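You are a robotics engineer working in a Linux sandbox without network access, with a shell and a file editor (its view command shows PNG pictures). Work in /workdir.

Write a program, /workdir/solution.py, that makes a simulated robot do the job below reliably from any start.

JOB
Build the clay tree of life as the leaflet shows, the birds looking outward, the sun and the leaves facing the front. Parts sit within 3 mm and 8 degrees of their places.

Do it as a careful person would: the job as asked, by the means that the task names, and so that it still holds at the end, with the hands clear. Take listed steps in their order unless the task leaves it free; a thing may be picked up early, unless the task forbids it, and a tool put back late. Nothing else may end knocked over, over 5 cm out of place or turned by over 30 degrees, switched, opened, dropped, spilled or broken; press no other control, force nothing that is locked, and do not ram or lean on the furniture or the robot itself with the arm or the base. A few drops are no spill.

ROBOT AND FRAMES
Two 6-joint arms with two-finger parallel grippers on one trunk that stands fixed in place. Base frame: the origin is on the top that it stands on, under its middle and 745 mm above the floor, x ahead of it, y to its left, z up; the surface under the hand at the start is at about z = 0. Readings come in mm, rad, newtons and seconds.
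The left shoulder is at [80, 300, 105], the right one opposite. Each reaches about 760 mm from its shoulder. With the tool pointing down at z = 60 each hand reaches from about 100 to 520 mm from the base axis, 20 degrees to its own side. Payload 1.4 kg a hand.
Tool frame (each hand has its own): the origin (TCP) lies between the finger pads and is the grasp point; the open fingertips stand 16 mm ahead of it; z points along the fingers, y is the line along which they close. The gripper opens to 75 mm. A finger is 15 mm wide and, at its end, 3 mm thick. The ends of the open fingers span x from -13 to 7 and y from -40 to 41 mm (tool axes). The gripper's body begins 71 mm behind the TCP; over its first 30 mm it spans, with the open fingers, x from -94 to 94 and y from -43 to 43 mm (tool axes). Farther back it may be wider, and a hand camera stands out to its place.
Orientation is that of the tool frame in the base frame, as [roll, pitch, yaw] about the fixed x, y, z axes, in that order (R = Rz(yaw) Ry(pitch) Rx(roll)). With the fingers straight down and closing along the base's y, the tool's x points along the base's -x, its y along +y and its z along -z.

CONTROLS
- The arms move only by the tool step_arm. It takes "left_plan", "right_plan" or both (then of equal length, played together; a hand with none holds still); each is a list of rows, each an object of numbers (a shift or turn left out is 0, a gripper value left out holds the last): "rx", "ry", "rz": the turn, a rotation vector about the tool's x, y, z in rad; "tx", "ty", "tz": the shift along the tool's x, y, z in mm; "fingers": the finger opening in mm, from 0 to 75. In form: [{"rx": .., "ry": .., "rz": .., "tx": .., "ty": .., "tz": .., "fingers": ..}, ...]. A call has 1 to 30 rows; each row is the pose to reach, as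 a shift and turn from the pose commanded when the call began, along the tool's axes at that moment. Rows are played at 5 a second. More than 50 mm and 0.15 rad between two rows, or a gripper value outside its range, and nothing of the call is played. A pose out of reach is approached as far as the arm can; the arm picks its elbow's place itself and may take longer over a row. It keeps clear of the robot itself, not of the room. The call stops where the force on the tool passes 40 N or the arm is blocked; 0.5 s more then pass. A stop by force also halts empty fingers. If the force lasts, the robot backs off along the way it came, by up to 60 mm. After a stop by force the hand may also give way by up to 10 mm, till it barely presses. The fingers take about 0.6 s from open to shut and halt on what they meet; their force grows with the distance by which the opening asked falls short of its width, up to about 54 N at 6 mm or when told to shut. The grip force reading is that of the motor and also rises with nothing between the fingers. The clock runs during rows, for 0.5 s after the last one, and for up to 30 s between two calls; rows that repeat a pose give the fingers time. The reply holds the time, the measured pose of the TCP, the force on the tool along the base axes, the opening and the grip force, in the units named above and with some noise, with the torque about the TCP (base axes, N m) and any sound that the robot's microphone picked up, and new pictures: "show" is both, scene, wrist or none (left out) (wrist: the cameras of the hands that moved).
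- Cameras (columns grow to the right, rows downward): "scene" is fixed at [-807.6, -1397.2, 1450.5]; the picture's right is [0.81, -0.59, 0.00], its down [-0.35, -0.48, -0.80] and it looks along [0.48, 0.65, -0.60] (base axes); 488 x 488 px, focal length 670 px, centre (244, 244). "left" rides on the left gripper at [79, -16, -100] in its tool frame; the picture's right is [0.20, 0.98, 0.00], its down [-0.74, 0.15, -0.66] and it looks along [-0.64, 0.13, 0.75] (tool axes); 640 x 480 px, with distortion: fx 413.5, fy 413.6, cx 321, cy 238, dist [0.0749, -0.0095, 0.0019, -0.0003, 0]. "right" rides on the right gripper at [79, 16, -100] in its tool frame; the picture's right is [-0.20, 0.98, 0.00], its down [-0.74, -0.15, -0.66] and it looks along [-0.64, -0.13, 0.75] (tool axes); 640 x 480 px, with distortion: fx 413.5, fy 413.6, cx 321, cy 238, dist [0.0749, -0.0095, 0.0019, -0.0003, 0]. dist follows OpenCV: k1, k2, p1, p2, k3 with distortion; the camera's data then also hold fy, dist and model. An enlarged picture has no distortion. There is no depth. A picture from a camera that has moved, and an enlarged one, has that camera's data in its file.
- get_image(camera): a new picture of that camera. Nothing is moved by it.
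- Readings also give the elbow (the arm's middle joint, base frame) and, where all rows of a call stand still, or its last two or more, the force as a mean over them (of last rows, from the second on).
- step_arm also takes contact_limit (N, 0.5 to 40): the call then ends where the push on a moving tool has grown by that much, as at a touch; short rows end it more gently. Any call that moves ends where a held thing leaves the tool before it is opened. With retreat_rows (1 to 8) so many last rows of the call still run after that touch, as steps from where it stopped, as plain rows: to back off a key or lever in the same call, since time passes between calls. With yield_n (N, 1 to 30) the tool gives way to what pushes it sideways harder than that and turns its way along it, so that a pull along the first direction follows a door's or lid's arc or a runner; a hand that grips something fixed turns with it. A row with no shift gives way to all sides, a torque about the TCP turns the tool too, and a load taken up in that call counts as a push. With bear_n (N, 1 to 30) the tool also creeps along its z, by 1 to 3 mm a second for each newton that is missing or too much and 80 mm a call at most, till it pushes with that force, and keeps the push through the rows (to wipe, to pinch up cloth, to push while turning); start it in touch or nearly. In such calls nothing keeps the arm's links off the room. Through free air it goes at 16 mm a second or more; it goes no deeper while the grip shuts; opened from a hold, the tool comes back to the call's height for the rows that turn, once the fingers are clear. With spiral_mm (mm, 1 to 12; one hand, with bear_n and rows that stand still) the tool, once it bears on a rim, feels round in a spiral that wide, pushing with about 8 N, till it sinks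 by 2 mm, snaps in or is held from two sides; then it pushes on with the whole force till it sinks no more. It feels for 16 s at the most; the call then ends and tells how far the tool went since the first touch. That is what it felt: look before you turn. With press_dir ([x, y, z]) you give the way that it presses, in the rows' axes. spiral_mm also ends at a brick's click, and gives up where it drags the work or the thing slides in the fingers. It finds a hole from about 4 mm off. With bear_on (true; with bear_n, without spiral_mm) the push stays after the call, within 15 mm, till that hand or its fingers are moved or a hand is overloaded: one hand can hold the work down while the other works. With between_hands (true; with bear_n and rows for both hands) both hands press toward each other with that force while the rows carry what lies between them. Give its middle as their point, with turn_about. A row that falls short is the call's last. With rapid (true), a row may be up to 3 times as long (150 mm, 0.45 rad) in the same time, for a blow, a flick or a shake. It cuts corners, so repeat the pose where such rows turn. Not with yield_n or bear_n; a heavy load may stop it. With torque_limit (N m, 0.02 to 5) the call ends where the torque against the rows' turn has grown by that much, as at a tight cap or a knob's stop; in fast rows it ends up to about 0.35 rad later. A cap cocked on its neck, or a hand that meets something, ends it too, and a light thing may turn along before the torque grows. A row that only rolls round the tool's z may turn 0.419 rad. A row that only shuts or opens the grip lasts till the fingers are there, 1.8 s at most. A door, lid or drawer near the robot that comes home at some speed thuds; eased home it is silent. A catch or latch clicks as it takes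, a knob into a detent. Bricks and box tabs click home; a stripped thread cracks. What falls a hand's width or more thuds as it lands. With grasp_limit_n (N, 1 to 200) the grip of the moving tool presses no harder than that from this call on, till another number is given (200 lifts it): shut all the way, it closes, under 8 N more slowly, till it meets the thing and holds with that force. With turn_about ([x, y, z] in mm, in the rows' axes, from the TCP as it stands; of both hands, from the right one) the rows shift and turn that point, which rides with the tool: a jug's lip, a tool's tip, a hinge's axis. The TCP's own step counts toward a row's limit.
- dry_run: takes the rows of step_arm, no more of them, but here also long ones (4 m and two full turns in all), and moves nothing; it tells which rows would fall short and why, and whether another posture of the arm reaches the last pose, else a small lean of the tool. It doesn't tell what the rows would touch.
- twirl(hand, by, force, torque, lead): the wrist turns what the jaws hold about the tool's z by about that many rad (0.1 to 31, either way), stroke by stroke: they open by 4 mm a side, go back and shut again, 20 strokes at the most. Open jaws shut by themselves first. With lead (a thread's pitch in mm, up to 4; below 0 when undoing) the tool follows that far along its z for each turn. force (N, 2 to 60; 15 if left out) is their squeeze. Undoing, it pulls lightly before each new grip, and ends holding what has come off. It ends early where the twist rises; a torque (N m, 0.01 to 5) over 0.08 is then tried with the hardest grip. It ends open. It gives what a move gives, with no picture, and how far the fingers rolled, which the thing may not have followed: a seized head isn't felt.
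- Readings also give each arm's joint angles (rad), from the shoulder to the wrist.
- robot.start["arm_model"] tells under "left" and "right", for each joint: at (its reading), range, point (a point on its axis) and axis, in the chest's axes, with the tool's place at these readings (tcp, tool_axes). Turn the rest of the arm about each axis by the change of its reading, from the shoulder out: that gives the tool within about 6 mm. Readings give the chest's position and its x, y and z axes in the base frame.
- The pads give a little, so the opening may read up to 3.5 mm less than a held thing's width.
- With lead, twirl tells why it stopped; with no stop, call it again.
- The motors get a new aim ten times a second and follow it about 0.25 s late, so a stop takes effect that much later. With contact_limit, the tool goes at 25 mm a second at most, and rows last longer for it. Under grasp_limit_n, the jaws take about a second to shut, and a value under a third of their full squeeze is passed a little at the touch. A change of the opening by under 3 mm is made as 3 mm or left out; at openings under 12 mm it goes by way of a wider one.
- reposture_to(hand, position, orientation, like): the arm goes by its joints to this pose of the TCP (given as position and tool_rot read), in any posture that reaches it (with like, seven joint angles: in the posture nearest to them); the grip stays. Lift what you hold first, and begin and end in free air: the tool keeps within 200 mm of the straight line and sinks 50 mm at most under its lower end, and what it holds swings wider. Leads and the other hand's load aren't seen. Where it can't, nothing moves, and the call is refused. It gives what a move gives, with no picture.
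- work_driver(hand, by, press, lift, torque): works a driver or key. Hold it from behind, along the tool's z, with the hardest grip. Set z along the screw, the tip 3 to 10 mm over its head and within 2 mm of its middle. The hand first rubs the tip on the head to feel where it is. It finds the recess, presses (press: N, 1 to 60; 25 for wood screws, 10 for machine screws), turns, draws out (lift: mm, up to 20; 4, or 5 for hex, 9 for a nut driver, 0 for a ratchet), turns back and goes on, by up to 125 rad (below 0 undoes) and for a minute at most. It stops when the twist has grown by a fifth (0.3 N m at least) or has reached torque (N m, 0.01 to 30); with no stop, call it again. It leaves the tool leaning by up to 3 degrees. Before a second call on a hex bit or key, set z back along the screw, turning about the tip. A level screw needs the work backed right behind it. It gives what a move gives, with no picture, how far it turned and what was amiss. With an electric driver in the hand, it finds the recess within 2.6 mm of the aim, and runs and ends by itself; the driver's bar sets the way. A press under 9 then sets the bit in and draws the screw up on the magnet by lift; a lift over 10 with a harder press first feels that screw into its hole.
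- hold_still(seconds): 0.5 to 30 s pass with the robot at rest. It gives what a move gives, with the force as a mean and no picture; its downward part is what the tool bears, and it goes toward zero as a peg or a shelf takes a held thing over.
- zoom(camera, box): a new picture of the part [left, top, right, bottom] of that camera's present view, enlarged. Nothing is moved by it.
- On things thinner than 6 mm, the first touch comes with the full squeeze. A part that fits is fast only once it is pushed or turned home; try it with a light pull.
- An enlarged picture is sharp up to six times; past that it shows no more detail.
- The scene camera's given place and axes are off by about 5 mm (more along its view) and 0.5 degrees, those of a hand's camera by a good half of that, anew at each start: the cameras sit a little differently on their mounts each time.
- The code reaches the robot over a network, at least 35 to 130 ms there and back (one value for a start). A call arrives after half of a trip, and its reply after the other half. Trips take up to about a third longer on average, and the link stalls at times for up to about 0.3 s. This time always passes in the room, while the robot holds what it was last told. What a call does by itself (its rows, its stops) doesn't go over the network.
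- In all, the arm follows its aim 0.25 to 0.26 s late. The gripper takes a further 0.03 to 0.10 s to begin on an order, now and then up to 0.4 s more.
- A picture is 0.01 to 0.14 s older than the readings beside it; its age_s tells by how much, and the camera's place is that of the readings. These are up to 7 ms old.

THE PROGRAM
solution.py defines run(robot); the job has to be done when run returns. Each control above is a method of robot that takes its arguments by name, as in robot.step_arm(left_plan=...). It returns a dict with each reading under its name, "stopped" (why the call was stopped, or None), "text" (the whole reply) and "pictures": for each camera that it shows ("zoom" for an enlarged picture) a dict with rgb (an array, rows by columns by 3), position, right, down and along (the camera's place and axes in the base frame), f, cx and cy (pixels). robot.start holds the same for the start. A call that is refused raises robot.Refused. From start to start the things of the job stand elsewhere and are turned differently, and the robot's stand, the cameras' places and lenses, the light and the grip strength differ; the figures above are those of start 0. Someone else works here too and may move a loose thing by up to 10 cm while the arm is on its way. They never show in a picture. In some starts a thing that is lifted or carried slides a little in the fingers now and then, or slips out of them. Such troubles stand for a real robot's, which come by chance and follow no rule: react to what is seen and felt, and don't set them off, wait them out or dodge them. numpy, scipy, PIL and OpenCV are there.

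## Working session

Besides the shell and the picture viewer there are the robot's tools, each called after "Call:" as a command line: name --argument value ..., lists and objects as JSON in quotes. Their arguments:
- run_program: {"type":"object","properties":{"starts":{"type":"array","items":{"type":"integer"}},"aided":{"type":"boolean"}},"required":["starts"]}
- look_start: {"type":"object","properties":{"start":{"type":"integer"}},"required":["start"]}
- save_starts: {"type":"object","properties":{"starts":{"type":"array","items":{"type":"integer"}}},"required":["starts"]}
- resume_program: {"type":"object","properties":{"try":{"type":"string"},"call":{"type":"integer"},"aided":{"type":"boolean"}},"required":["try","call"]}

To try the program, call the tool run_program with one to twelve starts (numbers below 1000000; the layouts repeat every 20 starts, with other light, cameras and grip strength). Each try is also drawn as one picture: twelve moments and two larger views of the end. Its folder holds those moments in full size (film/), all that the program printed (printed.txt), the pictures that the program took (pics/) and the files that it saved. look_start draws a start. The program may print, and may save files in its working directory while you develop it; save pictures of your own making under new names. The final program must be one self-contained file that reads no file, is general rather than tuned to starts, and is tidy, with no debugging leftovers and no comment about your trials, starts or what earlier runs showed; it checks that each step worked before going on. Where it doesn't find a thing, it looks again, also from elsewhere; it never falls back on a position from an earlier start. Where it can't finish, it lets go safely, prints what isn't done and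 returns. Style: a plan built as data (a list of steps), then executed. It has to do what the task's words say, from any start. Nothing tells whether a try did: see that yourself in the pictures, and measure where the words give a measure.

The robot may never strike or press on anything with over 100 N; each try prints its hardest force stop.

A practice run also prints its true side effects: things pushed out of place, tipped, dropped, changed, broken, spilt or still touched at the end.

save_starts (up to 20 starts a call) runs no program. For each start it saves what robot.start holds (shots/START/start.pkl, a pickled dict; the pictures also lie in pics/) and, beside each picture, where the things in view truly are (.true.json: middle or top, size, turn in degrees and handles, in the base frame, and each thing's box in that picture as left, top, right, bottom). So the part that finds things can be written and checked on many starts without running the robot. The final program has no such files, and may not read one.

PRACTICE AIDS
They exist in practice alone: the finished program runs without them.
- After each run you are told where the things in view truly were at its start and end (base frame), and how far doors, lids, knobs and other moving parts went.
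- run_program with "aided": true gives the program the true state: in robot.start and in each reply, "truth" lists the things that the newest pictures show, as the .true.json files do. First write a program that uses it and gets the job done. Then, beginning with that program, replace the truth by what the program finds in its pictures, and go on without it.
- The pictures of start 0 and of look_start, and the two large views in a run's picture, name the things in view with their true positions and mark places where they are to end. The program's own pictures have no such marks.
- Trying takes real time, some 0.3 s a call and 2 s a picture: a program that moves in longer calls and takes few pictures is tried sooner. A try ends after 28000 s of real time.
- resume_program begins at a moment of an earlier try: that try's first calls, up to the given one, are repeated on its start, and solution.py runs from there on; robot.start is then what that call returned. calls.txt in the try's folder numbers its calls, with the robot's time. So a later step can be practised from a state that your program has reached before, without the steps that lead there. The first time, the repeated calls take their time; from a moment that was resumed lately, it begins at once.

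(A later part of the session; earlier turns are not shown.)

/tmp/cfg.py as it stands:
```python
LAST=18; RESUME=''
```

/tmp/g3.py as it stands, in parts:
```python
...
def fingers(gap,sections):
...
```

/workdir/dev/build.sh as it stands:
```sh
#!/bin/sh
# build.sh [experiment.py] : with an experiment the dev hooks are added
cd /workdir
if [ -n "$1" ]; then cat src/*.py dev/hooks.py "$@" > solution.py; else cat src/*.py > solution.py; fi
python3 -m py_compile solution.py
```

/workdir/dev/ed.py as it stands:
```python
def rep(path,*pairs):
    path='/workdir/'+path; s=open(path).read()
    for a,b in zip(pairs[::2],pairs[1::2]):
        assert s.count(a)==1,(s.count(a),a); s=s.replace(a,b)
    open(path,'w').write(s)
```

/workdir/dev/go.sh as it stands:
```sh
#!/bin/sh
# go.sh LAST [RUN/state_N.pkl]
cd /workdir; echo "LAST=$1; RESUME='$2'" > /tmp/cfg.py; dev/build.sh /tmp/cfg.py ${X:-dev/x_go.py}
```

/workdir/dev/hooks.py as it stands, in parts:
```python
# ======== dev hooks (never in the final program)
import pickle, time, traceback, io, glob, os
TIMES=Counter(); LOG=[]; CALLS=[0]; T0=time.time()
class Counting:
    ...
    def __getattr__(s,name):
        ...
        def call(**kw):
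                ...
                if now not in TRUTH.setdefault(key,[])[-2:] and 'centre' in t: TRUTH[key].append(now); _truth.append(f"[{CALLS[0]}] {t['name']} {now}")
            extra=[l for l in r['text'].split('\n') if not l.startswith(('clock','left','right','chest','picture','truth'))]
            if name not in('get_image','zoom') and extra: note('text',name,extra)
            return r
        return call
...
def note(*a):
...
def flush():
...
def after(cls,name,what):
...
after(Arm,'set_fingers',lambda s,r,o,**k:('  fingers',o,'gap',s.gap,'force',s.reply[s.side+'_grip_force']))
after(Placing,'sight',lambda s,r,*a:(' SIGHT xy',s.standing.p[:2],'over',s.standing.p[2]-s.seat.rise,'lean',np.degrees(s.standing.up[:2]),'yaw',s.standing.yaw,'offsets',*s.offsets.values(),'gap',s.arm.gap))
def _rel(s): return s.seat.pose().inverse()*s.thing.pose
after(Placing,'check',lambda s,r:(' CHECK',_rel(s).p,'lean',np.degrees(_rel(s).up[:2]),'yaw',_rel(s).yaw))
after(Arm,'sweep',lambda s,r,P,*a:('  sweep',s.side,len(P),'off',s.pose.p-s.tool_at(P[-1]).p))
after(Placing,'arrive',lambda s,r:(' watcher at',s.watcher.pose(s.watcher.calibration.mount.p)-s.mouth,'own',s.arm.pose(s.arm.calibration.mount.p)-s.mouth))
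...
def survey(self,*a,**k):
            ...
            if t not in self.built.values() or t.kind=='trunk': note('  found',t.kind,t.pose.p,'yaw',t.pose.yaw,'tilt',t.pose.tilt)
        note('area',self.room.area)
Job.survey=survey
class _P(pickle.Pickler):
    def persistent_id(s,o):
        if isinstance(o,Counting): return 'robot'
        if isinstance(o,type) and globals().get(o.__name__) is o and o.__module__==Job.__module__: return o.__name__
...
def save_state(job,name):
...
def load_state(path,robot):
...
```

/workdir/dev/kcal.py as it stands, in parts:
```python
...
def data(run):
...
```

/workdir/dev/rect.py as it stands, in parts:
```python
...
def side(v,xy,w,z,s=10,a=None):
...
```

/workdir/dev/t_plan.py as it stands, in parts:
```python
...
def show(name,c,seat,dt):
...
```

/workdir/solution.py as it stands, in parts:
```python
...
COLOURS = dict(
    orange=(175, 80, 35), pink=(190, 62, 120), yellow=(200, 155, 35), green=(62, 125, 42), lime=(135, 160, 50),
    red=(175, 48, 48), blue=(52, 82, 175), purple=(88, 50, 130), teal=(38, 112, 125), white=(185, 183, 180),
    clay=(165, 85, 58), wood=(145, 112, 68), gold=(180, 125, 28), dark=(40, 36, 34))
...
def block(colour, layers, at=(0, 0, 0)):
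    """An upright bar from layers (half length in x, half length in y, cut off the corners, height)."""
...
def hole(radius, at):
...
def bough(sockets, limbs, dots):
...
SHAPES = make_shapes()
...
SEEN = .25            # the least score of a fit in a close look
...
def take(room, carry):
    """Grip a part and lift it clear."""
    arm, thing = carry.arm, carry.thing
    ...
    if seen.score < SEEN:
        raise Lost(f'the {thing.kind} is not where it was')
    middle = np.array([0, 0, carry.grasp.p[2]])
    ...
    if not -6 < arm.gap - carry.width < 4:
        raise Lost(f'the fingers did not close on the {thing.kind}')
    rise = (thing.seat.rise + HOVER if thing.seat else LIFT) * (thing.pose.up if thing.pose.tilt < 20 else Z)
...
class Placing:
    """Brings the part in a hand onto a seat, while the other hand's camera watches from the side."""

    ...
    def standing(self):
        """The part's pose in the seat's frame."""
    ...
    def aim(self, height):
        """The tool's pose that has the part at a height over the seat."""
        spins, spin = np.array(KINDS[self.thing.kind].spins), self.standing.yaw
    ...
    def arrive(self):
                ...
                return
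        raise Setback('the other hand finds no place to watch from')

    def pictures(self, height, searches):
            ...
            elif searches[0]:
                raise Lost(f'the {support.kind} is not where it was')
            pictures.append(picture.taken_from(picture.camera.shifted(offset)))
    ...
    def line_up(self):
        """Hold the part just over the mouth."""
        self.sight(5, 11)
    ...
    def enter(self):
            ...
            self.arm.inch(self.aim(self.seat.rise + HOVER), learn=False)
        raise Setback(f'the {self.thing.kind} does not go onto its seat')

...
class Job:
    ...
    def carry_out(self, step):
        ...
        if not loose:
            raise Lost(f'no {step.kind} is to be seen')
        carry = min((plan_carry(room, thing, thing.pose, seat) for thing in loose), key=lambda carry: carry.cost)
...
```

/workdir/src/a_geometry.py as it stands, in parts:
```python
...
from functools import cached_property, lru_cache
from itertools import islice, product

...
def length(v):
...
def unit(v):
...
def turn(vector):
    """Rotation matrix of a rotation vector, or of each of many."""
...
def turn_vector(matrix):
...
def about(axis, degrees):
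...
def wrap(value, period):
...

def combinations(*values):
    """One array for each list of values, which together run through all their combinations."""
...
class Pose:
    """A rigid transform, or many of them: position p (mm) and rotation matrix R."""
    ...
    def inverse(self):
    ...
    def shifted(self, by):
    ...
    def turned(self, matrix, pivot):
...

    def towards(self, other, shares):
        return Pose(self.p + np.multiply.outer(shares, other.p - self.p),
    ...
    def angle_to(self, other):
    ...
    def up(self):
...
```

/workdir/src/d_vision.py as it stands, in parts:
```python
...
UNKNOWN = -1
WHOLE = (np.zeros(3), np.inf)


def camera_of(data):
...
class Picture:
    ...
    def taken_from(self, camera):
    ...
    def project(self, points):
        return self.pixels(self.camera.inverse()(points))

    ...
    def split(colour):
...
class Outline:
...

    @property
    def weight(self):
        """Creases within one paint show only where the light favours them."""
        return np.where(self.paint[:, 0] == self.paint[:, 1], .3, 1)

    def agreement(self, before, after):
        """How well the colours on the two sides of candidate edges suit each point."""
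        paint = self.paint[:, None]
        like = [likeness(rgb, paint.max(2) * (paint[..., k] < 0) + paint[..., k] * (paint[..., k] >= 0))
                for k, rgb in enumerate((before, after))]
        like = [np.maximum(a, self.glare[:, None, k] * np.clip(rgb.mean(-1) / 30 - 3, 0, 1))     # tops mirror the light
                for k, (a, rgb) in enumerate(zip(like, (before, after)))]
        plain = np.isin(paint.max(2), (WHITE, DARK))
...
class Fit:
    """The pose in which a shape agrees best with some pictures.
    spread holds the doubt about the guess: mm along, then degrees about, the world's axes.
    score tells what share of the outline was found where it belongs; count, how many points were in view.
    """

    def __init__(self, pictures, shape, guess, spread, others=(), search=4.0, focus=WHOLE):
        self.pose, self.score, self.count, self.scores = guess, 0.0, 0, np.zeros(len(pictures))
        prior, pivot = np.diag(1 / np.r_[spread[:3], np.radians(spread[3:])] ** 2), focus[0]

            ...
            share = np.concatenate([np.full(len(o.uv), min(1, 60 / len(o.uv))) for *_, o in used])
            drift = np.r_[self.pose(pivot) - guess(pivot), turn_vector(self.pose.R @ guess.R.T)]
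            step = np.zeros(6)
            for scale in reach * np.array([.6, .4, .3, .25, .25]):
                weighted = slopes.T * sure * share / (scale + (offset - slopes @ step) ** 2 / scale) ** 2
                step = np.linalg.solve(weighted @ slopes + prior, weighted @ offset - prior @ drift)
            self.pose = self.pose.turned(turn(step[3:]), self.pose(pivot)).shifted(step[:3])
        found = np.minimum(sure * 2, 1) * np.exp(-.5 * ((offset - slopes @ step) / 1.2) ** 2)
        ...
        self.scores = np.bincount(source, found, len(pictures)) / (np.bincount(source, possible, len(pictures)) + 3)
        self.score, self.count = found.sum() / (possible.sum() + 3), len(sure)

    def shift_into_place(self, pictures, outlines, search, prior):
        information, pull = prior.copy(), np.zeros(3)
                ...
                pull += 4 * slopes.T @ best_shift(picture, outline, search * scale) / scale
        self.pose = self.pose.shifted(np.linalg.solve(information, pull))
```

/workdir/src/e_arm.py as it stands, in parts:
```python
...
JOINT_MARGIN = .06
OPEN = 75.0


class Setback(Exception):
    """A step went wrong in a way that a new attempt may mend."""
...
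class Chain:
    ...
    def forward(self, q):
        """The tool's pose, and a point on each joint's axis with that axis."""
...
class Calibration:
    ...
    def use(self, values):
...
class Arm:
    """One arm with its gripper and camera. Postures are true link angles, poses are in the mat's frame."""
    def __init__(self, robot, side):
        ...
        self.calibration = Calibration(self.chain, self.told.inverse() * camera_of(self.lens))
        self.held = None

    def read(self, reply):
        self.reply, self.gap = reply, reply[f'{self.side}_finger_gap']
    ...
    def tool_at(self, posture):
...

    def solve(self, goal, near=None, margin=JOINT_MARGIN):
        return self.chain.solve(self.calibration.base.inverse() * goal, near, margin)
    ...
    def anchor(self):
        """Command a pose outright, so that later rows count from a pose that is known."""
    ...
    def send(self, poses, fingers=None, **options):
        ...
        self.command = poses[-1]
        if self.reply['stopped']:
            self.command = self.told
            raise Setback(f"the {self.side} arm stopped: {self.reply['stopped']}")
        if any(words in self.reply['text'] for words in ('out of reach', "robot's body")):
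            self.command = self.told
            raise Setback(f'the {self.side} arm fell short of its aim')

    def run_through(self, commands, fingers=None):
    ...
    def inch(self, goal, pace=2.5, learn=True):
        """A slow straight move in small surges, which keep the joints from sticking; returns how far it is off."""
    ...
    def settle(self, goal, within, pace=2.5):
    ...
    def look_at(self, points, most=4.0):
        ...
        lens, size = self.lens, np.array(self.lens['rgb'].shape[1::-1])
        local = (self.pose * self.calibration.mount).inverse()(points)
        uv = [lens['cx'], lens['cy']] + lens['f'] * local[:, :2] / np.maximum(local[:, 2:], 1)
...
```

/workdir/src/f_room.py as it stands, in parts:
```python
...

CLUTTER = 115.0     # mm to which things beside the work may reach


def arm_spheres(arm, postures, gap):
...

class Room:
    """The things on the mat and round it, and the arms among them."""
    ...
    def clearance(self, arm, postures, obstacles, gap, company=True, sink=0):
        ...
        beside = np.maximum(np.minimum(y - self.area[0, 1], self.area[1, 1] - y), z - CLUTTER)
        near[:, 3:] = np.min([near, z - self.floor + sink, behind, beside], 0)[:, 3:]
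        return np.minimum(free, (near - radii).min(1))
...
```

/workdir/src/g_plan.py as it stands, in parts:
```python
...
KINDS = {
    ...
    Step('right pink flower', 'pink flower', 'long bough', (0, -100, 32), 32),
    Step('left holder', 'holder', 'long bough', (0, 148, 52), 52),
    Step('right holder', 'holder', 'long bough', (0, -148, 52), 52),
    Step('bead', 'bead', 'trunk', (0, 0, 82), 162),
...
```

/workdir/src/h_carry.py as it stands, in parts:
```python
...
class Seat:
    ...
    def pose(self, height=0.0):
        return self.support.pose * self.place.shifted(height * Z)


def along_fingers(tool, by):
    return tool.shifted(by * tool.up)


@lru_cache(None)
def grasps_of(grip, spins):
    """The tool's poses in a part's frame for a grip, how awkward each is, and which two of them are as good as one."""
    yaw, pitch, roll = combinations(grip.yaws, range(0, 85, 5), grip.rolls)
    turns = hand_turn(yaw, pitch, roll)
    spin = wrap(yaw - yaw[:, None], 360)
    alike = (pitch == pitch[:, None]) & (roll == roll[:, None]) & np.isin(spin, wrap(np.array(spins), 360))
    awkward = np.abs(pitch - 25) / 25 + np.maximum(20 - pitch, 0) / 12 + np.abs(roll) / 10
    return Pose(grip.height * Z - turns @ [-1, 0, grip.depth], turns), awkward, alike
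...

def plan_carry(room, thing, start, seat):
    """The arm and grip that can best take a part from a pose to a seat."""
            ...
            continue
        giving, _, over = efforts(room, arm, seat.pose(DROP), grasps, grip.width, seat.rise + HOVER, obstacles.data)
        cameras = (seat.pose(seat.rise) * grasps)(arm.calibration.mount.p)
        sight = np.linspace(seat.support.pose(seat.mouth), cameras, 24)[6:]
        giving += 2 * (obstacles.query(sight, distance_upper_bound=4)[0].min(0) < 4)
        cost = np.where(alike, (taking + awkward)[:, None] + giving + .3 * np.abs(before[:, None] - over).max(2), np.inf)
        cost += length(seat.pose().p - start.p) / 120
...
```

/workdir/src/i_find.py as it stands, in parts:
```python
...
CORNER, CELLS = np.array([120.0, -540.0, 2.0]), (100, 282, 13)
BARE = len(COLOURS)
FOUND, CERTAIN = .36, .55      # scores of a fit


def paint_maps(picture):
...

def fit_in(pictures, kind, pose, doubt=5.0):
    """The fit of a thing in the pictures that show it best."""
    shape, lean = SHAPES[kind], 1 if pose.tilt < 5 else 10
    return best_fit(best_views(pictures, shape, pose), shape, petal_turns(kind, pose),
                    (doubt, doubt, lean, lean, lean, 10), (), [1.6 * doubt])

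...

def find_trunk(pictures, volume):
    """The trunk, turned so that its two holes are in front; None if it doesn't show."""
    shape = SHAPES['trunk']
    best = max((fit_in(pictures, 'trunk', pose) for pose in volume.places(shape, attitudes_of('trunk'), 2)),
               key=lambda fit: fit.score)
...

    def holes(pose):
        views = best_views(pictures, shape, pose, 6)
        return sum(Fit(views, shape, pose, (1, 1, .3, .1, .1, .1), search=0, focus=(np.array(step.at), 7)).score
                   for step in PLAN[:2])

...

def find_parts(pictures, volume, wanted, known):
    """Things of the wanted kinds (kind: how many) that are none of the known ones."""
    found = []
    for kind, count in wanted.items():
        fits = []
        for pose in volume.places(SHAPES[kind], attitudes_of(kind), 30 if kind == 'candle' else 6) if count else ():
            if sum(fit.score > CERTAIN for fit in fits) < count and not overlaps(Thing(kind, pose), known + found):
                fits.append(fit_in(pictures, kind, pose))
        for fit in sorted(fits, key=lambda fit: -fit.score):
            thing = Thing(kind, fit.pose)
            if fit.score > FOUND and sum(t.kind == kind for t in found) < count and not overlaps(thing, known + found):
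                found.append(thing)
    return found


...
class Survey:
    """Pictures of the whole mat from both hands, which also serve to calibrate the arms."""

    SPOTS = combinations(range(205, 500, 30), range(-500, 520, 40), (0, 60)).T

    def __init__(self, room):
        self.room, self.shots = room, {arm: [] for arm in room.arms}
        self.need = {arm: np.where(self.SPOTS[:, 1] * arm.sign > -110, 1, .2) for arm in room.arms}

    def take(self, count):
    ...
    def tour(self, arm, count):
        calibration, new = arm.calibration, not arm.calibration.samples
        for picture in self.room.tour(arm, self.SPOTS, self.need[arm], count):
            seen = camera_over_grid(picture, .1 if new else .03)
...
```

View /tmp/m.png

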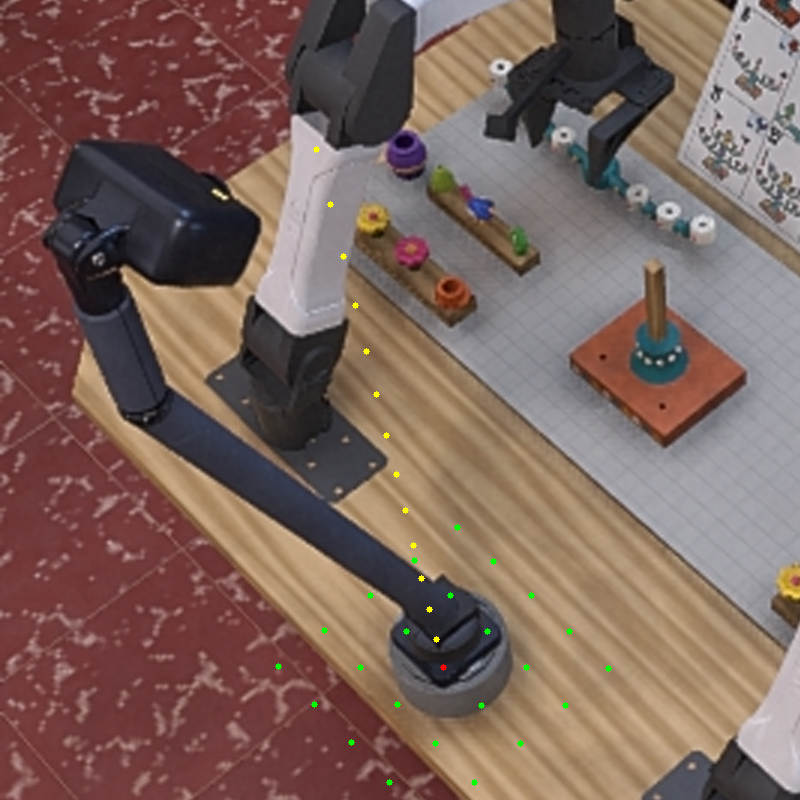

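```bash
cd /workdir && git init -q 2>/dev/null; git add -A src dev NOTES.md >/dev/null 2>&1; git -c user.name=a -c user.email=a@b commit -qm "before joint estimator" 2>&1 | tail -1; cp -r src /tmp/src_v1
cd dev && cat > /tmp/e1.py <<'E'
from ed import rep
rep('src/a_geometry.py',
"""    def towards(self, other, shares):""",
"""    def nudged(self, step, pivot):
        \"\"\"Turned about a point by the rotation vector step[3:], and shifted by step[:3].\"\"\"
        return self.turned(turn(step[3:]), pivot).shifted(step[:3])

    def step_from(self, other, point):
        \"\"\"The nudge, about a point of the other pose's frame, that leads from that pose to this one.\"\"\"
        return np.r_[self(point) - other(point), turn_vector(self.R @ other.R.T)]

    def towards(self, other, shares):""",
"""def combinations(*values):""",
"""def in_radians(spread):
    \"\"\"Three lengths and three angles, the angles in radians.\"\"\"
    return np.r_[spread[:3], np.radians(spread[3:])]


def combinations(*values):""")
rep('src/d_vision.py',
"""    score tells what share of the outline was found where it belongs; count, how many points were in view.
""",
"""    score tells what share of the outline was found where it belongs, and count how many of its points were in view.
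    sharpness tells how firmly the pixels hold the pose against nudges about the middle of focus.
""",
"np.diag(1 / np.r_[spread[:3], np.radians(spread[3:])] ** 2), focus[0]","np.diag(in_radians(spread) ** -2), focus[0]",
"""            drift = np.r_[self.pose(pivot) - guess(pivot), turn_vector(self.pose.R @ guess.R.T)]
            step = np.zeros(6)
""","""            drift, step = self.pose.step_from(guess, pivot), np.zeros(6)
""",
"self.pose = self.pose.turned(turn(step[3:]), self.pose(pivot)).shifted(step[:3])","self.pose = self.pose.nudged(step, self.pose(pivot))",
"""        self.score, self.count = found.sum() / (possible.sum() + 3), len(sure)
""","""        self.score, self.count = found.sum() / (possible.sum() + 3), len(sure)
        self.sharpness, self.middle = weighted @ slopes, self.pose(np.vstack([o.points for *_, o in used]).mean(0))
""",
"""np.linalg.solve(information, pull))
""","""np.linalg.solve(information, pull))


def best_fit(pictures, shape, tries, spread, others=(), focus=WHOLE):
    \"\"\"The best fit from some (guess, search), the likeliest first, tried until one is certain.\"\"\"
    fits = []
    for guess, search in tries:
        fits.append(Fit(pictures, shape, guess, spread, others, search, focus))
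        if fits[-1].score > CERTAIN:
            break
    return fits[np.argmax([fit.score * (1 - .03 * k) for k, fit in enumerate(fits)])]
""",
"WHOLE = (np.zeros(3), np.inf)\n","WHOLE = (np.zeros(3), np.inf)\nSEEN, FOUND, CERTAIN = .25, .36, .55      # scores of a fit: where a thing is expected, anywhere, and beyond doubt\n")
rep('src/e_arm.py',
"""    def solve(self, goal, near=None, margin=JOINT_MARGIN):""",
"""    @property
    def camera(self):
        return self.pose * self.calibration.mount

    def nudge(self, step):
        \"\"\"Correct where the hand is by what its camera shows close by.\"\"\"
        self.calibration.base = self.calibration.base.nudged(step, self.pose.p)

    def forget_nudges(self):
        self.calibration.use(self.calibration.values)

    def solve(self, goal, near=None, margin=JOINT_MARGIN):""",
"(self.pose * self.calibration.mount).inverse()(points)","self.camera.inverse()(points)",
"""        if self.reply['stopped']:
            self.command = self.told
            raise Setback(f"the {self.side} arm stopped: {self.reply['stopped']}")
        if any(words in self.reply['text'] for words in ('out of reach', "robot's body")):
            self.command = self.told
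            raise Setback(f'the {self.side} arm fell short of its aim')
""","""        trouble = self.reply['stopped'] or next((words for words in SHORTFALLS if words in self.reply['text']), None)
        if trouble:
            self.anchor()
            raise Setback(f'the {self.side} arm stopped: {trouble}')
""",
"OPEN = 75.0\n","OPEN = 75.0\nSHORTFALLS = 'out of reach', \"would meet the robot's body\"\n",
"        self.held = None\n\n    def read","        self.held = self.carrier = None\n\n    def read")
rep('src/f_room.py',
"CLUTTER = 115.0     # mm to which things beside the work may reach\n",
"CLUTTER = 115.0     # mm to which things beside the work may reach\nMAST = 65.0         # mm round the robot's middle, and behind it, that its mast takes up\n",
"""    @property
    def cloud(self):
        return self.pose(self.shape.cloud)
""","""    def nudge(self, step):
        self.put(self.pose.nudged(step, self.pose.p), self.carrier)

    @property
    def cloud(self):
        return self.pose(self.shape.cloud)
""",
"""class Room:""","""def with_carriers(body):
    return [body] + with_carriers(body.carrier) if body else []


class Room:""",
"np.min([near, z - self.floor + sink, behind, beside], 0)","np.min([near, z - self.floor + sink, behind, beside, np.hypot(x.clip(0), y) - MAST], 0)")
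rep('src/g_plan.py',"(0, 148, 52), 52)","(0, 148, 50), 52)","(0, -148, 52), 52)","(0, -148, 50), 52)")
rep('src/i_find.py',"FOUND, CERTAIN = .36, .55      # scores of a fit\n","",
"""    return best_fit(best_views(pictures, shape, pose), shape, petal_turns(kind, pose),
                    (doubt, doubt, lean, lean, lean, 10), (), [1.6 * doubt])""",
"""    return best_fit(best_views(pictures, shape, pose), shape, [(guess, 1.6 * doubt) for guess in petal_turns(kind, pose)],
                    (doubt, doubt, lean, lean, lean, 10))""")
rep('src/h_carry.py',
"""        return self.support.pose * self.place.shifted(height * Z)
""","""        return self.support.pose * self.place.shifted(height * Z)

    def spin_for(self, thing):
        \"\"\"Of the turns about its axis with which a part may stand here, the nearest to the one it has.\"\"\"
        spins, spin = np.array(KINDS[thing.kind].spins), (self.pose().inverse() * thing.pose).yaw
        return Pose(R=about(Z, spins[np.abs(wrap(spins - spin, 360)).argmin()] if len(spins) < 3 else spin))

    def error_of(self, thing):
        \"\"\"A part's pose, counted from the one that it should have.\"\"\"
        return (self.pose() * self.spin_for(thing)).inverse() * thing.pose

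    def holds(self, thing):
        error = self.error_of(thing)
        return length(error.p[:2]) < 2.2 and -3.5 < error.p[2] < 2 and error.tilt < 6 and abs(error.yaw) < 6
""",
"""def plan_carry(room, thing, start, seat):""",
"""def giving_efforts(room, arm, seat, grasps, width, obstacles):
    \"\"\"How hard it is to seat a part with each of some grasps, in sight of the hand's camera; the postures over it.\"\"\"
    cost, _, over = efforts(room, arm, seat.pose(DROP), grasps, width, seat.rise + HOVER, obstacles.data)
    cameras = (seat.pose(seat.rise) * grasps)(arm.calibration.mount.p)
    sight = np.linspace(seat.support.pose(seat.mouth), cameras, 24)[6:]
    return cost + 2 * (obstacles.query(sight, distance_upper_bound=4)[0].min(0) < 4), over


def plan_onward(room, arm, width, seat):
    \"\"\"The carry to a seat of a part that is in the hand already.\"\"\"
    thing, spins = arm.held, np.array(KINDS[arm.held.kind].spins)
    grasps = Pose(np.zeros((len(spins), 3)), about(Z, spins)) * thing.place.inverse()
    cost, over = giving_efforts(room, arm, seat, grasps, width, room.obstacles())
    cost += .3 * np.abs(over - arm.posture).max(1)
    return Carry(cost.min(), thing, arm, thing.place.inverse(), width, None, over[cost.argmin()])


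def plan_carry(room, thing, start, seat):""",
"""        giving, _, over = efforts(room, arm, seat.pose(DROP), grasps, grip.width, seat.rise + HOVER, obstacles.data)
        cameras = (seat.pose(seat.rise) * grasps)(arm.calibration.mount.p)
        sight = np.linspace(seat.support.pose(seat.mouth), cameras, 24)[6:]
        giving += 2 * (obstacles.query(sight, distance_upper_bound=4)[0].min(0) < 4)
""","""        giving, over = giving_efforts(room, arm, seat, grasps, grip.width, obstacles)
""")
E
python3 /tmp/e1.py
cat > ../src/i_sight.py <<'E'
# --------------------------------------------------------------------------- measuring at close range

BOUGHS = 'long bough', 'short bough'
FAR, NEAR = 2.5, .6      # mm by which a hand may be off after a long move, and after a short one


class Lost(Setback):
    """A thing is not where it was thought to be."""


def freedom_of(thing):
    """How far a thing may be from its known place on its carrier: mm along, then degrees about, the world's axes."""
    if isinstance(thing.carrier, Arm):
        return 1, 1, 1, 1.5, 1.5, 1.5
    if thing.kind not in KINDS or thing.kind == 'trunk':
        return .7, .7, .05, .05, .05, .3
    if not thing.seat or not thing.seat.rise:
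        return 2, 2, .8, 1.5, 1.5, 4
    return (.15, .15, .15, .6, .3, 1.2) if thing.kind in BOUGHS else (.5, .5, .7, 1.5, 1.5, 3)


def lever(reach):
    """What a nudge about one point amounts to at another, so far from it."""
    return np.block([[np.eye(3), -np.cross(np.eye(3), reach)], [np.zeros((3, 3)), np.eye(3)]])


class Sightings:
    """Finds things in pictures from hands that stand still, and corrects the poses of both things and hands by them."""

    def __init__(self, room, pictures, doubt):
        self.room, self.pictures, self.found = room, pictures, []
        self.doubts = {arm: in_radians(doubt * np.array([1, 1, .8, .12, .12, .12])) for arm in room.arms}
        self.moved = {arm: np.zeros(6) for arm in room.arms}

    def find(self, arm, thing, searches, focus=WHOLE, other_guesses=()):
        """Look for a thing in one hand's picture, ever farther (mm) from where it should be. False if it isn't there."""
        picture = self.pictures[arm].taken_from(arm.camera)
        tries = [(thing.pose, search) for search in searches] + [(guess, searches[-1]) for guess in other_guesses]
        fit = best_fit([picture], thing.shape, tries, (3, 3, 2, *np.maximum(freedom_of(thing)[3:], .4) * 1.5),
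                       self.room.screens(thing, arm), focus)
        if fit.score < SEEN:
            return False
        ray = fit.middle - picture.camera.p
        firm = fit.sharpness * .1 / (.25 + (.2 * picture.focal[0] / length(ray)) ** 2)
        # No shape is known to a hair, and that blurs the distance to it most.
        blur = np.diag(in_radians([.1] * 3 + [.1] * 3) ** 2) + np.outer(*[np.r_[.015 * ray, 0, 0, 0]] * 2)
        self.found.append((arm, thing, arm.pose.inverse() * fit.pose, focus[0],
                           np.linalg.solve(np.eye(6) + firm @ blur, firm)))
        for body in with_carriers(thing):
            if body not in self.moved and body is not self.room.mat:
                self.doubts[body], self.moved[body] = in_radians(freedom_of(body)), np.zeros(6)
        for _ in range(4):
            self.reconcile()
        return True

    def reconcile(self):
        """One round of least squares, in which a thing that has clearly moved is let move farther."""
        bodies = list(self.moved)
        stiffness = 1 / np.concatenate([self.doubts[body] ** 2 + .5 * isinstance(body, Thing) * self.moved[body] ** 2
                                        for body in bodies])
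        normal, pull = np.diag(stiffness), -stiffness * np.concatenate(list(self.moved.values()))
        for arm, thing, seen, pivot, weight in self.found:
            slopes = np.hstack([((body in with_carriers(thing)) - (body is arm)) * lever(thing.pose(pivot) - body.pose.p)
                                for body in bodies])
            normal += slopes.T @ weight @ slopes
            pull += slopes.T @ weight @ (arm.pose * seen).step_from(thing.pose, pivot)
        for body, step in zip(bodies, np.linalg.solve(normal, pull).reshape(-1, 6)):
            body.nudge(step)
            self.moved[body] += step


def slips_of(arm):
    """Poses into which the part in a hand may have swung between the fingers."""
    return [arm.pose * Pose(R=about(Y, angle)) * arm.held.place for angle in (10, -10, 22, -22, 36, -36)]


E
cat > ../src/j_work.py <<'E'
# --------------------------------------------------------------------------- taking and seating a part

GRIP_FORCE = 20.0     # N
CUBE = combinations(*[(-1, 1)] * 3).T


def close_look(room, arm, thing, doubt, searches, other_guesses=()):
    """Correct a thing's pose by an enlarged picture from one hand. False if it isn't there."""
    picture = arm.look_at(thing.box(searches[-1] + 3))
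    return Sightings(room, {arm: picture}, doubt).find(arm, thing, searches, WHOLE, other_guesses)


def check_hold(room, arm):
    """Measure how a part lies in the hand."""
    if not close_look(room, arm, arm.held, NEAR, (3, 9), slips_of(arm)):
        raise Lost(f'the {arm.held.kind} is not to be seen in the hand')


def take(room, carry):
    """Grip a part and lift it clear."""
    arm, thing = carry.arm, carry.thing
    opening, middle, before = min(carry.width + SLACK, OPEN), carry.grasp.p[2] * Z, thing.pose
    room.travel(arm, carry.start, opening)
    if not close_look(room, arm, thing, FAR, (5, 10), petal_turns(thing.kind, thing.pose)[1:]):
        raise Lost(f'the {thing.kind} is not where it was')
    grip = thing.pose * carry.grasp
    if KINDS[thing.kind].spins == ROUND:
        grip = (before * carry.grasp).shifted(thing.pose(middle) - before(middle))
    arm.settle(along_fingers(grip, -22), 3)
    arm.settle(grip, 1.6)
    arm.set_fingers(0, grasp_limit_n=GRIP_FORCE)
    if not -6 < arm.gap - carry.width < 4:
        arm.release(opening)
        arm.inch(along_fingers(arm.pose, -BACK_OFF), 3.5, learn=False)
        raise Lost(f'the fingers did not close on the {thing.kind}')
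    rise = (thing.seat.rise + HOVER if thing.seat else LIFT) * (thing.pose.up if thing.pose.tilt < 20 else Z)
    thing.put(thing.pose, arm)
    arm.held, thing.seat = thing, None
    arm.inch(arm.pose.shifted(rise), 2, learn=False)
    check_hold(room, arm)
    arm.forget_nudges()


class Placing:
    """Brings the part in a hand onto a seat, while the other hand's camera watches from the side."""

    def __init__(self, room, carry, seat):
        self.room, self.carry, self.seat = room, carry, seat
        self.arm, self.watcher, self.thing = carry.arm, room.other(carry.arm), carry.thing
        self.bough = next((thing for thing in with_carriers(seat.support) if thing.kind in BOUGHS), None)

    @property
    def mouth(self):
        return self.seat.support.pose(self.seat.mouth)

    @property
    def error(self):
        return self.seat.error_of(self.thing)

    def aim(self, height):
        """The tool's pose that has the part at a height over the seat."""
        return self.seat.pose(height) * self.seat.spin_for(self.thing) * self.thing.place.inverse()

    def arrive(self):
        """Post the watcher across the line of sight of the carrying hand's camera, then bring the part."""
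        room, arm, arrival = self.room, self.arm, self.carry.arrival
        own = unit((self.mouth - arm.tool_at(arrival)(arm.calibration.mount.p)) * [1, 1, 0])

        def cost(sight):
            slope = np.degrees(np.arcsin(-unit(sight)[:, 2]))
            return 4 * np.abs(unit(sight * [1, 1, 0]) @ own) ** 2 + np.abs(slope - 25) / 15 + length(sight) / 200

        seated = arm.tool_at(arrival).shifted(-(self.seat.rise + HOVER) * Z)
        stations = [arrival] + [arm.solve(tool, arrival)[0] for tool in (seated, along_fingers(seated, -BACK_OFF))]
        for _ in range(3):
            if not room.view(self.watcher, self.mouth, (220, 280, 350, 430), cost, stations):
                room.park(self.watcher)
                continue
            post = self.watcher.posture
            if np.abs(arm.posture - arrival).max() > .1:
                room.travel(arm, arrival)
            if np.abs(self.watcher.posture - post).max() < .1:
                return
        raise Setback('the other hand finds no place to watch from')

    def view_bough(self, doubt, searches):
        """Measure how the bough under the seat stands on the trunk, in a whole picture from each hand."""
        seen = Sightings(self.room, {arm: arm.look() for arm in (self.watcher, self.arm)}, doubt)
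        for thing, arm in product((self.bough.carrier, self.bough), seen.pictures):
            seen.find(arm, thing, searches)

    def sight(self, doubt, searches):
        """Measure the part against its seat, in an enlarged picture from each hand."""
        arm, thing, support = self.arm, self.thing, self.seat.support
        focus = self.seat.mouth, 6 if support in self.room.racks else 45
        framed = np.r_[self.mouth + 24 * CUBE, thing.pose(15 * Z) + 24 * CUBE]
        seen = Sightings(self.room, {eye: eye.look_at(framed) for eye in (arm, self.watcher)}, doubt)
        part = seen.find(arm, thing, (0, *searches), WHOLE, slips_of(arm) if arm.held else ())
        if not any([seen.find(eye, support, searches, focus) for eye in seen.pictures]):
            raise Lost(f'the {support.kind} is not where it was')
        if not (seen.find(self.watcher, thing, searches) or part):
            raise Lost(f'the {thing.kind} is not to be seen at its seat')

    def line_up(self):
        """Hold the part just over the mouth."""
        for within in (.9, 1.0, 1.2, 1.4):
            self.arm.settle(self.aim(self.seat.rise + 3), (.9, .9, 2))
            self.sight(NEAR, (0, 4))
            if length(self.error.p[:2]) < within and self.error.tilt < 1.5:
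                return

    def enter(self):
        if self.bough:
            self.view_bough(FAR, (5, 11))
        for _ in range(4):
            self.sight(FAR, (5, 11))
            self.line_up()
            self.arm.inch(self.aim(self.seat.rise - 7), .9, learn=False)
            self.sight(NEAR, (0, 4))
            if self.error.p[2] < self.seat.rise - 4 and length(self.error.p[:2]) < 2:
                return
            self.arm.inch(self.aim(self.seat.rise + HOVER), learn=False)
        raise Setback(f'the {self.thing.kind} does not go onto its seat')

    def square_bough(self):
        """A bough has play on the post: draw it square to the trunk by the part that is now in its hole."""
        for _ in range(4):
            self.view_bough(NEAR, (0, 4))
            tool = self.arm.pose
            square = tool.turned(about(Z, -wrap(self.bough.place.yaw, 180)), self.bough.pose.p)
            if length(square.p - tool.p) < 1:
                return
            self.arm.inch(square, 1.2, learn=False)

    def let_go(self):
        arm, thing, seat = self.arm, self.thing, self.seat
        arm.release(min(self.carry.width + SLACK, OPEN))
        thing.seat = seat
        thing.put(seat.pose() * seat.spin_for(thing), seat.support)
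        arm.inch(along_fingers(arm.pose, -BACK_OFF), 3.5, learn=False)

    def run(self):
        arm, thing, seat = self.arm, self.thing, self.seat
        if seat.rise:
            self.arrive()
            self.enter()
        else:
            self.room.travel(arm, self.carry.arrival)
            check_hold(self.room, arm)
            arm.settle(self.aim(6), 2)
        arm.inch(self.aim(DROP), 2, learn=False)
        if self.bough:
            self.square_bough()
        self.let_go()
        if seat.rise:
            self.sight(NEAR, (0, 4))
        for hand in self.room.arms:
            hand.forget_nudges()
        if not seat.holds(thing):
            raise Setback(f'the {thing.kind} does not sit right')


E
cat > ../src/k_job.py <<'E'
# --------------------------------------------------------------------------- the whole job

PATIENCE = 14      # setbacks after which the job is given up


class Job:
    def __init__(self, robot):
        self.room = Room([Arm(robot, side) for side in ('left', 'right')])
        self.built, self.carry, self.surveyed = {}, None, False

    def seat_of(self, step):
        peg = KINDS[step.kind].peg
        return Seat(self.built[step.onto], Pose(step.at, about(Z, step.yaw)), step.mouth - step.at[2] + peg, peg)

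    def remaining(self):
        return [step for step in PLAN if step.name not in self.built]

    def measure_tree(self, pictures):
        """Measure each part of the tree anew; those that are gone or don't sit right no longer count as built."""
        for step in PLAN:
            thing = self.built.get(step.name)
            if thing:
                seen = fit_in(pictures, thing.kind, thing.pose, 2, self.room.screens(thing, *self.room.arms))
                if seen.score > SEEN:
                    thing.put(seen.pose, thing.carrier)
                if step.onto not in self.built or not thing.seat.holds(thing) or seen.score < SEEN and seen.count > 60:
                    del self.built[step.name]

    def survey(self, spots=MAT_SPOTS, counts=(12, 5, 5)):
        """Find the trunk, what is on it, and every part that is not."""
        room, survey = self.room, Survey(self.room, spots)
        for count in counts:
            survey.take(count)
            if 'trunk' not in self.built and not survey.match_frames():
                continue
            pictures = survey.pictures()
            volume, trunk = Volume(pictures), self.built.get('trunk')
            place = find_trunk(pictures, volume, trunk)
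            if not place:
                continue
            self.built.setdefault('trunk', Thing('trunk', place)).put(Pose(place.p * [1, 1, 0], about(Z, place.yaw)))
            self.measure_tree(pictures)
            known = list(self.built.values()) + [arm.held for arm in room.arms if arm.held]
            wanted = Counter(step.kind for step in PLAN) - Counter(thing.kind for thing in known)
            room.things = known + find_parts(pictures, volume, wanted, known, room.things)
            if len(room.things) > len(PLAN):
                break
        if not room.things:
            raise Lost('the trunk is not to be seen')
        if not room.racks:
            room.racks, room.floor = racks_under(room.things), 0
            cloud = room.obstacles().data[:-1, :2]
            room.area = np.array([cloud.min(0), cloud.max(0) + [15, 0]])
            room.area[:, 1] = [volume.bare_until(room.area, side) for side in (0, 1)]
        self.surveyed = True

    def fetch(self, step, seat):
        """Take a part for a step, by way of a stop if no grip serves both to take it and to seat it."""
        room = self.room
        loose = [t for t in room.things if t.kind == step.kind and t not in self.built.values()]
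        if not loose:
            raise Lost(f'no {step.kind} is to be seen')
        self.carry = min((plan_carry(room, thing, thing.pose, seat) for thing in loose), key=lambda carry: carry.cost)
        if self.carry.cost == np.inf:
            seat, self.carry = plan_detour(room, min(loose, key=lambda t: length(t.pose.p - seat.pose().p)), seat)
        take(room, self.carry)
        return seat

    def redirect(self, seat):
        """Go on with a part that is in the hand already: to its seat if that can still be done, or else to a stop."""
        room, carry = self.room, self.carry
        check_hold(room, carry.arm)
        for target in chain([seat], islice(stops_for(room, carry.thing), 40)):
            onward = plan_onward(room, carry.arm, carry.width, target)
            if onward.cost < np.inf:
                self.carry = onward
                return target
        raise Setback(f'there is no place for the {carry.thing.kind} as it lies in the hand')

    def work_on(self, step):
        seat = self.seat_of(step)
        target = self.redirect(seat) if any(arm.held for arm in self.room.arms) else self.fetch(step, seat)
        Placing(self.room, self.carry, target).run()
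        if target is seat:
            self.built[step.name] = self.carry.thing

    def inspect(self):
        """Look the finished tree over. Where a bough has swung, its last part is to be seated again."""
        trunk = self.built['trunk']
        self.survey(trunk.pose(TREE_SPOTS), (4, 3))
        for name in BOUGHS:
            last = [step for step in PLAN if name in (step.onto, self.onto(step.onto))][-1]
            reach = max(step.at[1] for step in PLAN if step.onto == name)
            if name in self.built and abs(np.radians(wrap(self.built[name].place.yaw, 180))) * reach > 2:
                self.built.pop(last.name, None)

    @staticmethod
    def onto(name):
        return next((step.onto for step in PLAN if step.name == name), None)

    def get_clear(self):
        """After a setback: note what is no longer held, and draw both hands out of whatever they are in."""
        room = self.room
        for arm in room.arms:
            arm.set_fingers(None)
            if arm.held and arm.gap < 3:
                room.things.remove(arm.held)
                arm.held, self.surveyed = None, False
            for _ in range(8):
                if room.clearance(arm, arm.posture, room.obstacles(), arm.gap, company=False)[0] > 6:
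                    break
                arm.inch(arm.pose.shifted(20 * Z) if arm.held else along_fingers(arm.pose, -20), learn=False)
            arm.forget_nudges()

    def advance(self):
        """Do the next thing that is to be done. True when all is done."""
        if not self.surveyed:
            self.survey()
        elif self.remaining():
            self.work_on(self.remaining()[0])
        else:
            self.inspect()
            return not self.remaining()

    def run(self):
        for arm in self.room.arms:
            arm.anchor()
        for setbacks in range(PATIENCE):
            try:
                if setbacks:
                    self.get_clear()
                while not self.advance():
                    pass
                return
            except Setback as setback:
                print(f'Setback: {setback}.')
                self.surveyed &= not isinstance(setback, Lost)


E
cat > /tmp/e2.py <<'E'
from ed import rep
rep('src/a_geometry.py',"from itertools import islice, product","from itertools import chain, islice, product")
rep('src/i_find.py',
"def fit_in(pictures, kind, pose, doubt=5.0):","def fit_in(pictures, kind, pose, doubt=5.0, others=()):",
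"(doubt, doubt, lean, lean, lean, 10))","(doubt, doubt, lean, lean, lean, 10), others)",
"""def find_trunk(pictures, volume):
    \"\"\"The trunk, turned so that its two holes are in front; None if it doesn't show.\"\"\"
    shape = SHAPES['trunk']
""","""def find_trunk(pictures, volume, known=None):
    \"\"\"The trunk's pose, turned so that its two holes are in front; None if it doesn't show.\"\"\"
    shape = SHAPES['trunk']
    if known:
        best = fit_in(pictures, 'trunk', known.pose)
        if best.score > FOUND:
            return best.pose
""",
"""    def holes(pose):
""","""    def holes(pose):
        if known:
            return -pose.angle_to(known.pose)
""",
"""def find_parts(pictures, volume, wanted, known):
    \"\"\"Things of the wanted kinds (kind: how many) that are none of the known ones.\"\"\"
    found = []
    for kind, count in wanted.items():
        fits = []
        for pose in volume.places(SHAPES[kind], attitudes_of(kind), 30 if kind == 'candle' else 6) if count else ():
            if sum(fit.score > CERTAIN for fit in fits) < count and not overlaps(Thing(kind, pose), known + found):
                fits.append(fit_in(pictures, kind, pose))
        for fit in sorted(fits, key=lambda fit: -fit.score):
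            thing = Thing(kind, fit.pose)
            if fit.score > FOUND and sum(t.kind == kind for t in found) < count and not overlaps(thing, known + found):
                found.append(thing)
    return found
""","""def candidates(volume, kind, former):
    \"\"\"Things that a kind of part may be: those that were seen before, then new ones where the colours suggest.\"\"\"
    yield from (thing for thing in former if thing.kind == kind)
    for pose in volume.places(SHAPES[kind], attitudes_of(kind), 30 if kind == 'candle' else 6):
        yield Thing(kind, pose)


def find_parts(pictures, volume, wanted, known, former):
    \"\"\"Things of the wanted kinds (kind: how many) that are none of the known ones.\"\"\"
    found = []
    for kind, count in wanted.items():
        fits = {}
        for thing in candidates(volume, kind, former):
            if not overlaps(thing, [t for t in known + found if t is not thing.carrier]):
                seen = fit_in(pictures, kind, thing.pose)
                thing.put(seen.pose, thing.carrier)
                fits[thing] = seen.score
                if seen.score > CERTAIN:
                    found.append(thing)
            if sum(t.kind == kind for t in found) == count:
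                break
        for thing in sorted(fits, key=fits.get, reverse=True):
            if fits[thing] > FOUND and sum(t.kind == kind for t in found) < count and not overlaps(thing, found):
                found.append(thing)
    return found
""",
"""    SPOTS = combinations(range(205, 500, 30), range(-500, 520, 40), (0, 60)).T

    def __init__(self, room):
        self.room, self.shots = room, {arm: [] for arm in room.arms}
        self.need = {arm: np.where(self.SPOTS[:, 1] * arm.sign > -110, 1, .2) for arm in room.arms}
""","""    def __init__(self, room, spots):
        self.room, self.spots, self.shots = room, spots, {arm: [] for arm in room.arms}
        self.need = {arm: np.where(spots[:, 1] * arm.sign > -110, 1, .2) for arm in room.arms}
""",
"self.room.tour(arm, self.SPOTS,","self.room.tour(arm, self.spots,",
"Pictures of the whole mat from both hands","Pictures of some spots from both hands",
"BARE = len(COLOURS)\n","BARE = len(COLOURS)\nMAT_SPOTS = combinations(range(205, 500, 30), range(-500, 520, 40), (0, 60)).T\nTREE_SPOTS = combinations((-50, 0, 40), range(-160, 161, 40), (0, 70, 140, 200)).T\n")
E
python3 /tmp/e2.py; cd ..; dev/build.sh; wc -l solution.py
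```

```text
bash: line 134: git: command not found
1912 solution.pyTraceback (most recent call last):
  File "/tmp/e1.py", line 1, in <module>
    from ed import rep
ModuleNotFoundError: No module named 'ed'
Traceback (most recent call last):
  File "/tmp/e2.py", line 1, in <module>
    from ed import rep
ModuleNotFoundError: No module named 'ed'
```

```bash
cd /workdir/dev && PYTHONPATH=. python3 /tmp/e1.py && PYTHONPATH=. python3 /tmp/e2.py && python3 - <<'E'
from ed import rep
rep('dev/hooks.py',
"""after(Placing,'sight',lambda s,r,*a:(' SIGHT xy',s.standing.p[:2],'over',s.standing.p[2]-s.seat.rise,'lean',np.degrees(s.standing.up[:2]),'yaw',s.standing.yaw,'offsets',*s.offsets.values(),'gap',s.arm.gap))
def _rel(s): return s.seat.pose().inverse()*s.thing.pose
after(Placing,'check',lambda s,r:(' CHECK',_rel(s).p,'lean',np.degrees(_rel(s).up[:2]),'yaw',_rel(s).yaw))
""","""def _off(a):
    c=copy(a.calibration); c.use(c.values); return a.pose.p-c.base(a.chain.forward(a.posture)[0].p)
after(Placing,'sight',lambda s,r,*a:(' SIGHT' if s.arm.held else ' CHECK','xy',s.error.p[:2],'over',s.error.p[2]-(s.seat.rise if s.arm.held else 0),'lean',np.degrees(s.error.up[:2]),'yaw',s.error.yaw,'offsets',_off(s.arm),_off(s.watcher),'gap',s.arm.gap))
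after(Placing,'view_bough',lambda s,r,*a:(' BOUGH yaw',wrap(s.bough.place.yaw,180),'at',s.bough.place.p,'lean',np.degrees(s.bough.pose.up[:2]),'trunk',s.bough.carrier.pose.p,s.bough.carrier.pose.yaw,'offsets',_off(s.arm),_off(s.watcher)))
_hold=check_hold
def check_hold(room,arm):
    b=arm.held.place; _hold(room,arm); d=arm.held.place.step_from(b,b.inverse().p); note(' HOLD moved',d[:3],np.degrees(d[3:]),'gap',arm.gap)
_print=print
def print(*a): note('PRINT',*a); _print(*a)
_work=Job.work_on
def work_on(self,step):
    note('STEP',step.name); _work(self,step); save_state(self,str(len(self.built)-1) if step.name in self.built else f'c{CALLS[0]}')
Job.work_on=work_on
_clear=Job.get_clear
def get_clear(self): save_state(self,f'c{CALLS[0]}'); _clear(self)
Job.get_clear=get_clear
""",
"""            extra=[l for l in r['text'].split('\\n') if not l.startswith(('clock','left','right','chest','picture','truth'))]
""","""            extra=[l for l in r['text'].split('\\n') if not re.match(r'(clock|(left|right)_[a-z_ ]*|chest [a-z]*|picture.*|truth):',l)]
""","import pickle, time,","import re, pickle, time,",
"        note('area',self.room.area)\n","        note('area',self.room.area)\n        for n,t in self.built.items():\n            if t.seat: e=t.seat.error_of(t); note('  built',n,e.p,'tilt',e.tilt,'yaw',e.yaw,'world',t.pose.p)\n        save_state(self,f'c{CALLS[0]}' if len(self.built)>1 else '0')\n")
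E
cat > x_go.py <<'E'
def run(robot):
    robot=Counting(robot)
    try:
        job=load_state('/workdir/runs/'+RESUME,robot) if RESUME else Job(robot)
        if LAST<18: del PLAN[LAST:]
        job.run()
        print('left to do:',[s.name for s in job.remaining()])
    except Exception: note(traceback.format_exc()); _print(traceback.format_exc()[-400:])
    flush()
E
cd ..; dev/go.sh 18; cat dev/stub.py
```

```text
TRUE_PLACES=[('holder',245,288,16),('pink flower',245,346,16),('yellow flower',245,404,16),('candle',245,462,0),('leaf',330,289,16),('bird',330,347,16),('pear',330,404,16),('bead',330,462,0),('long bough',460,315,0),('trunk',332.5,95,0),
 ('holder',330,-226,16),('pink flower',330,-168,16),('yellow flower',245,-168,16),('candle',245,-342,0),('leaf',245,-283,16),('bird',245,-225,16),('apple',330,-284,16),('sun',330,-342,0),('short bough',460,-260,0)]
RACK=Shape(block('wood',[(0,0,0,0),(15,30,0,0),(15,30,0,16),(0,0,0,16)]))
def stub_room(room,off=np.zeros(3)):
    room.things=[Thing(k,Pose(np.array(p,float)+off)) for k,*p in TRUE_PLACES]
    room.racks=[Thing('peg rack' if z else 'candle rack',Pose(np.array([x,y,0.])+off)) for k,x,y,z in TRUE_PLACES if z or k=='candle']
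    room.floor=0; room.area=np.array([[0,-392],[495,580]])+off[:2]
```

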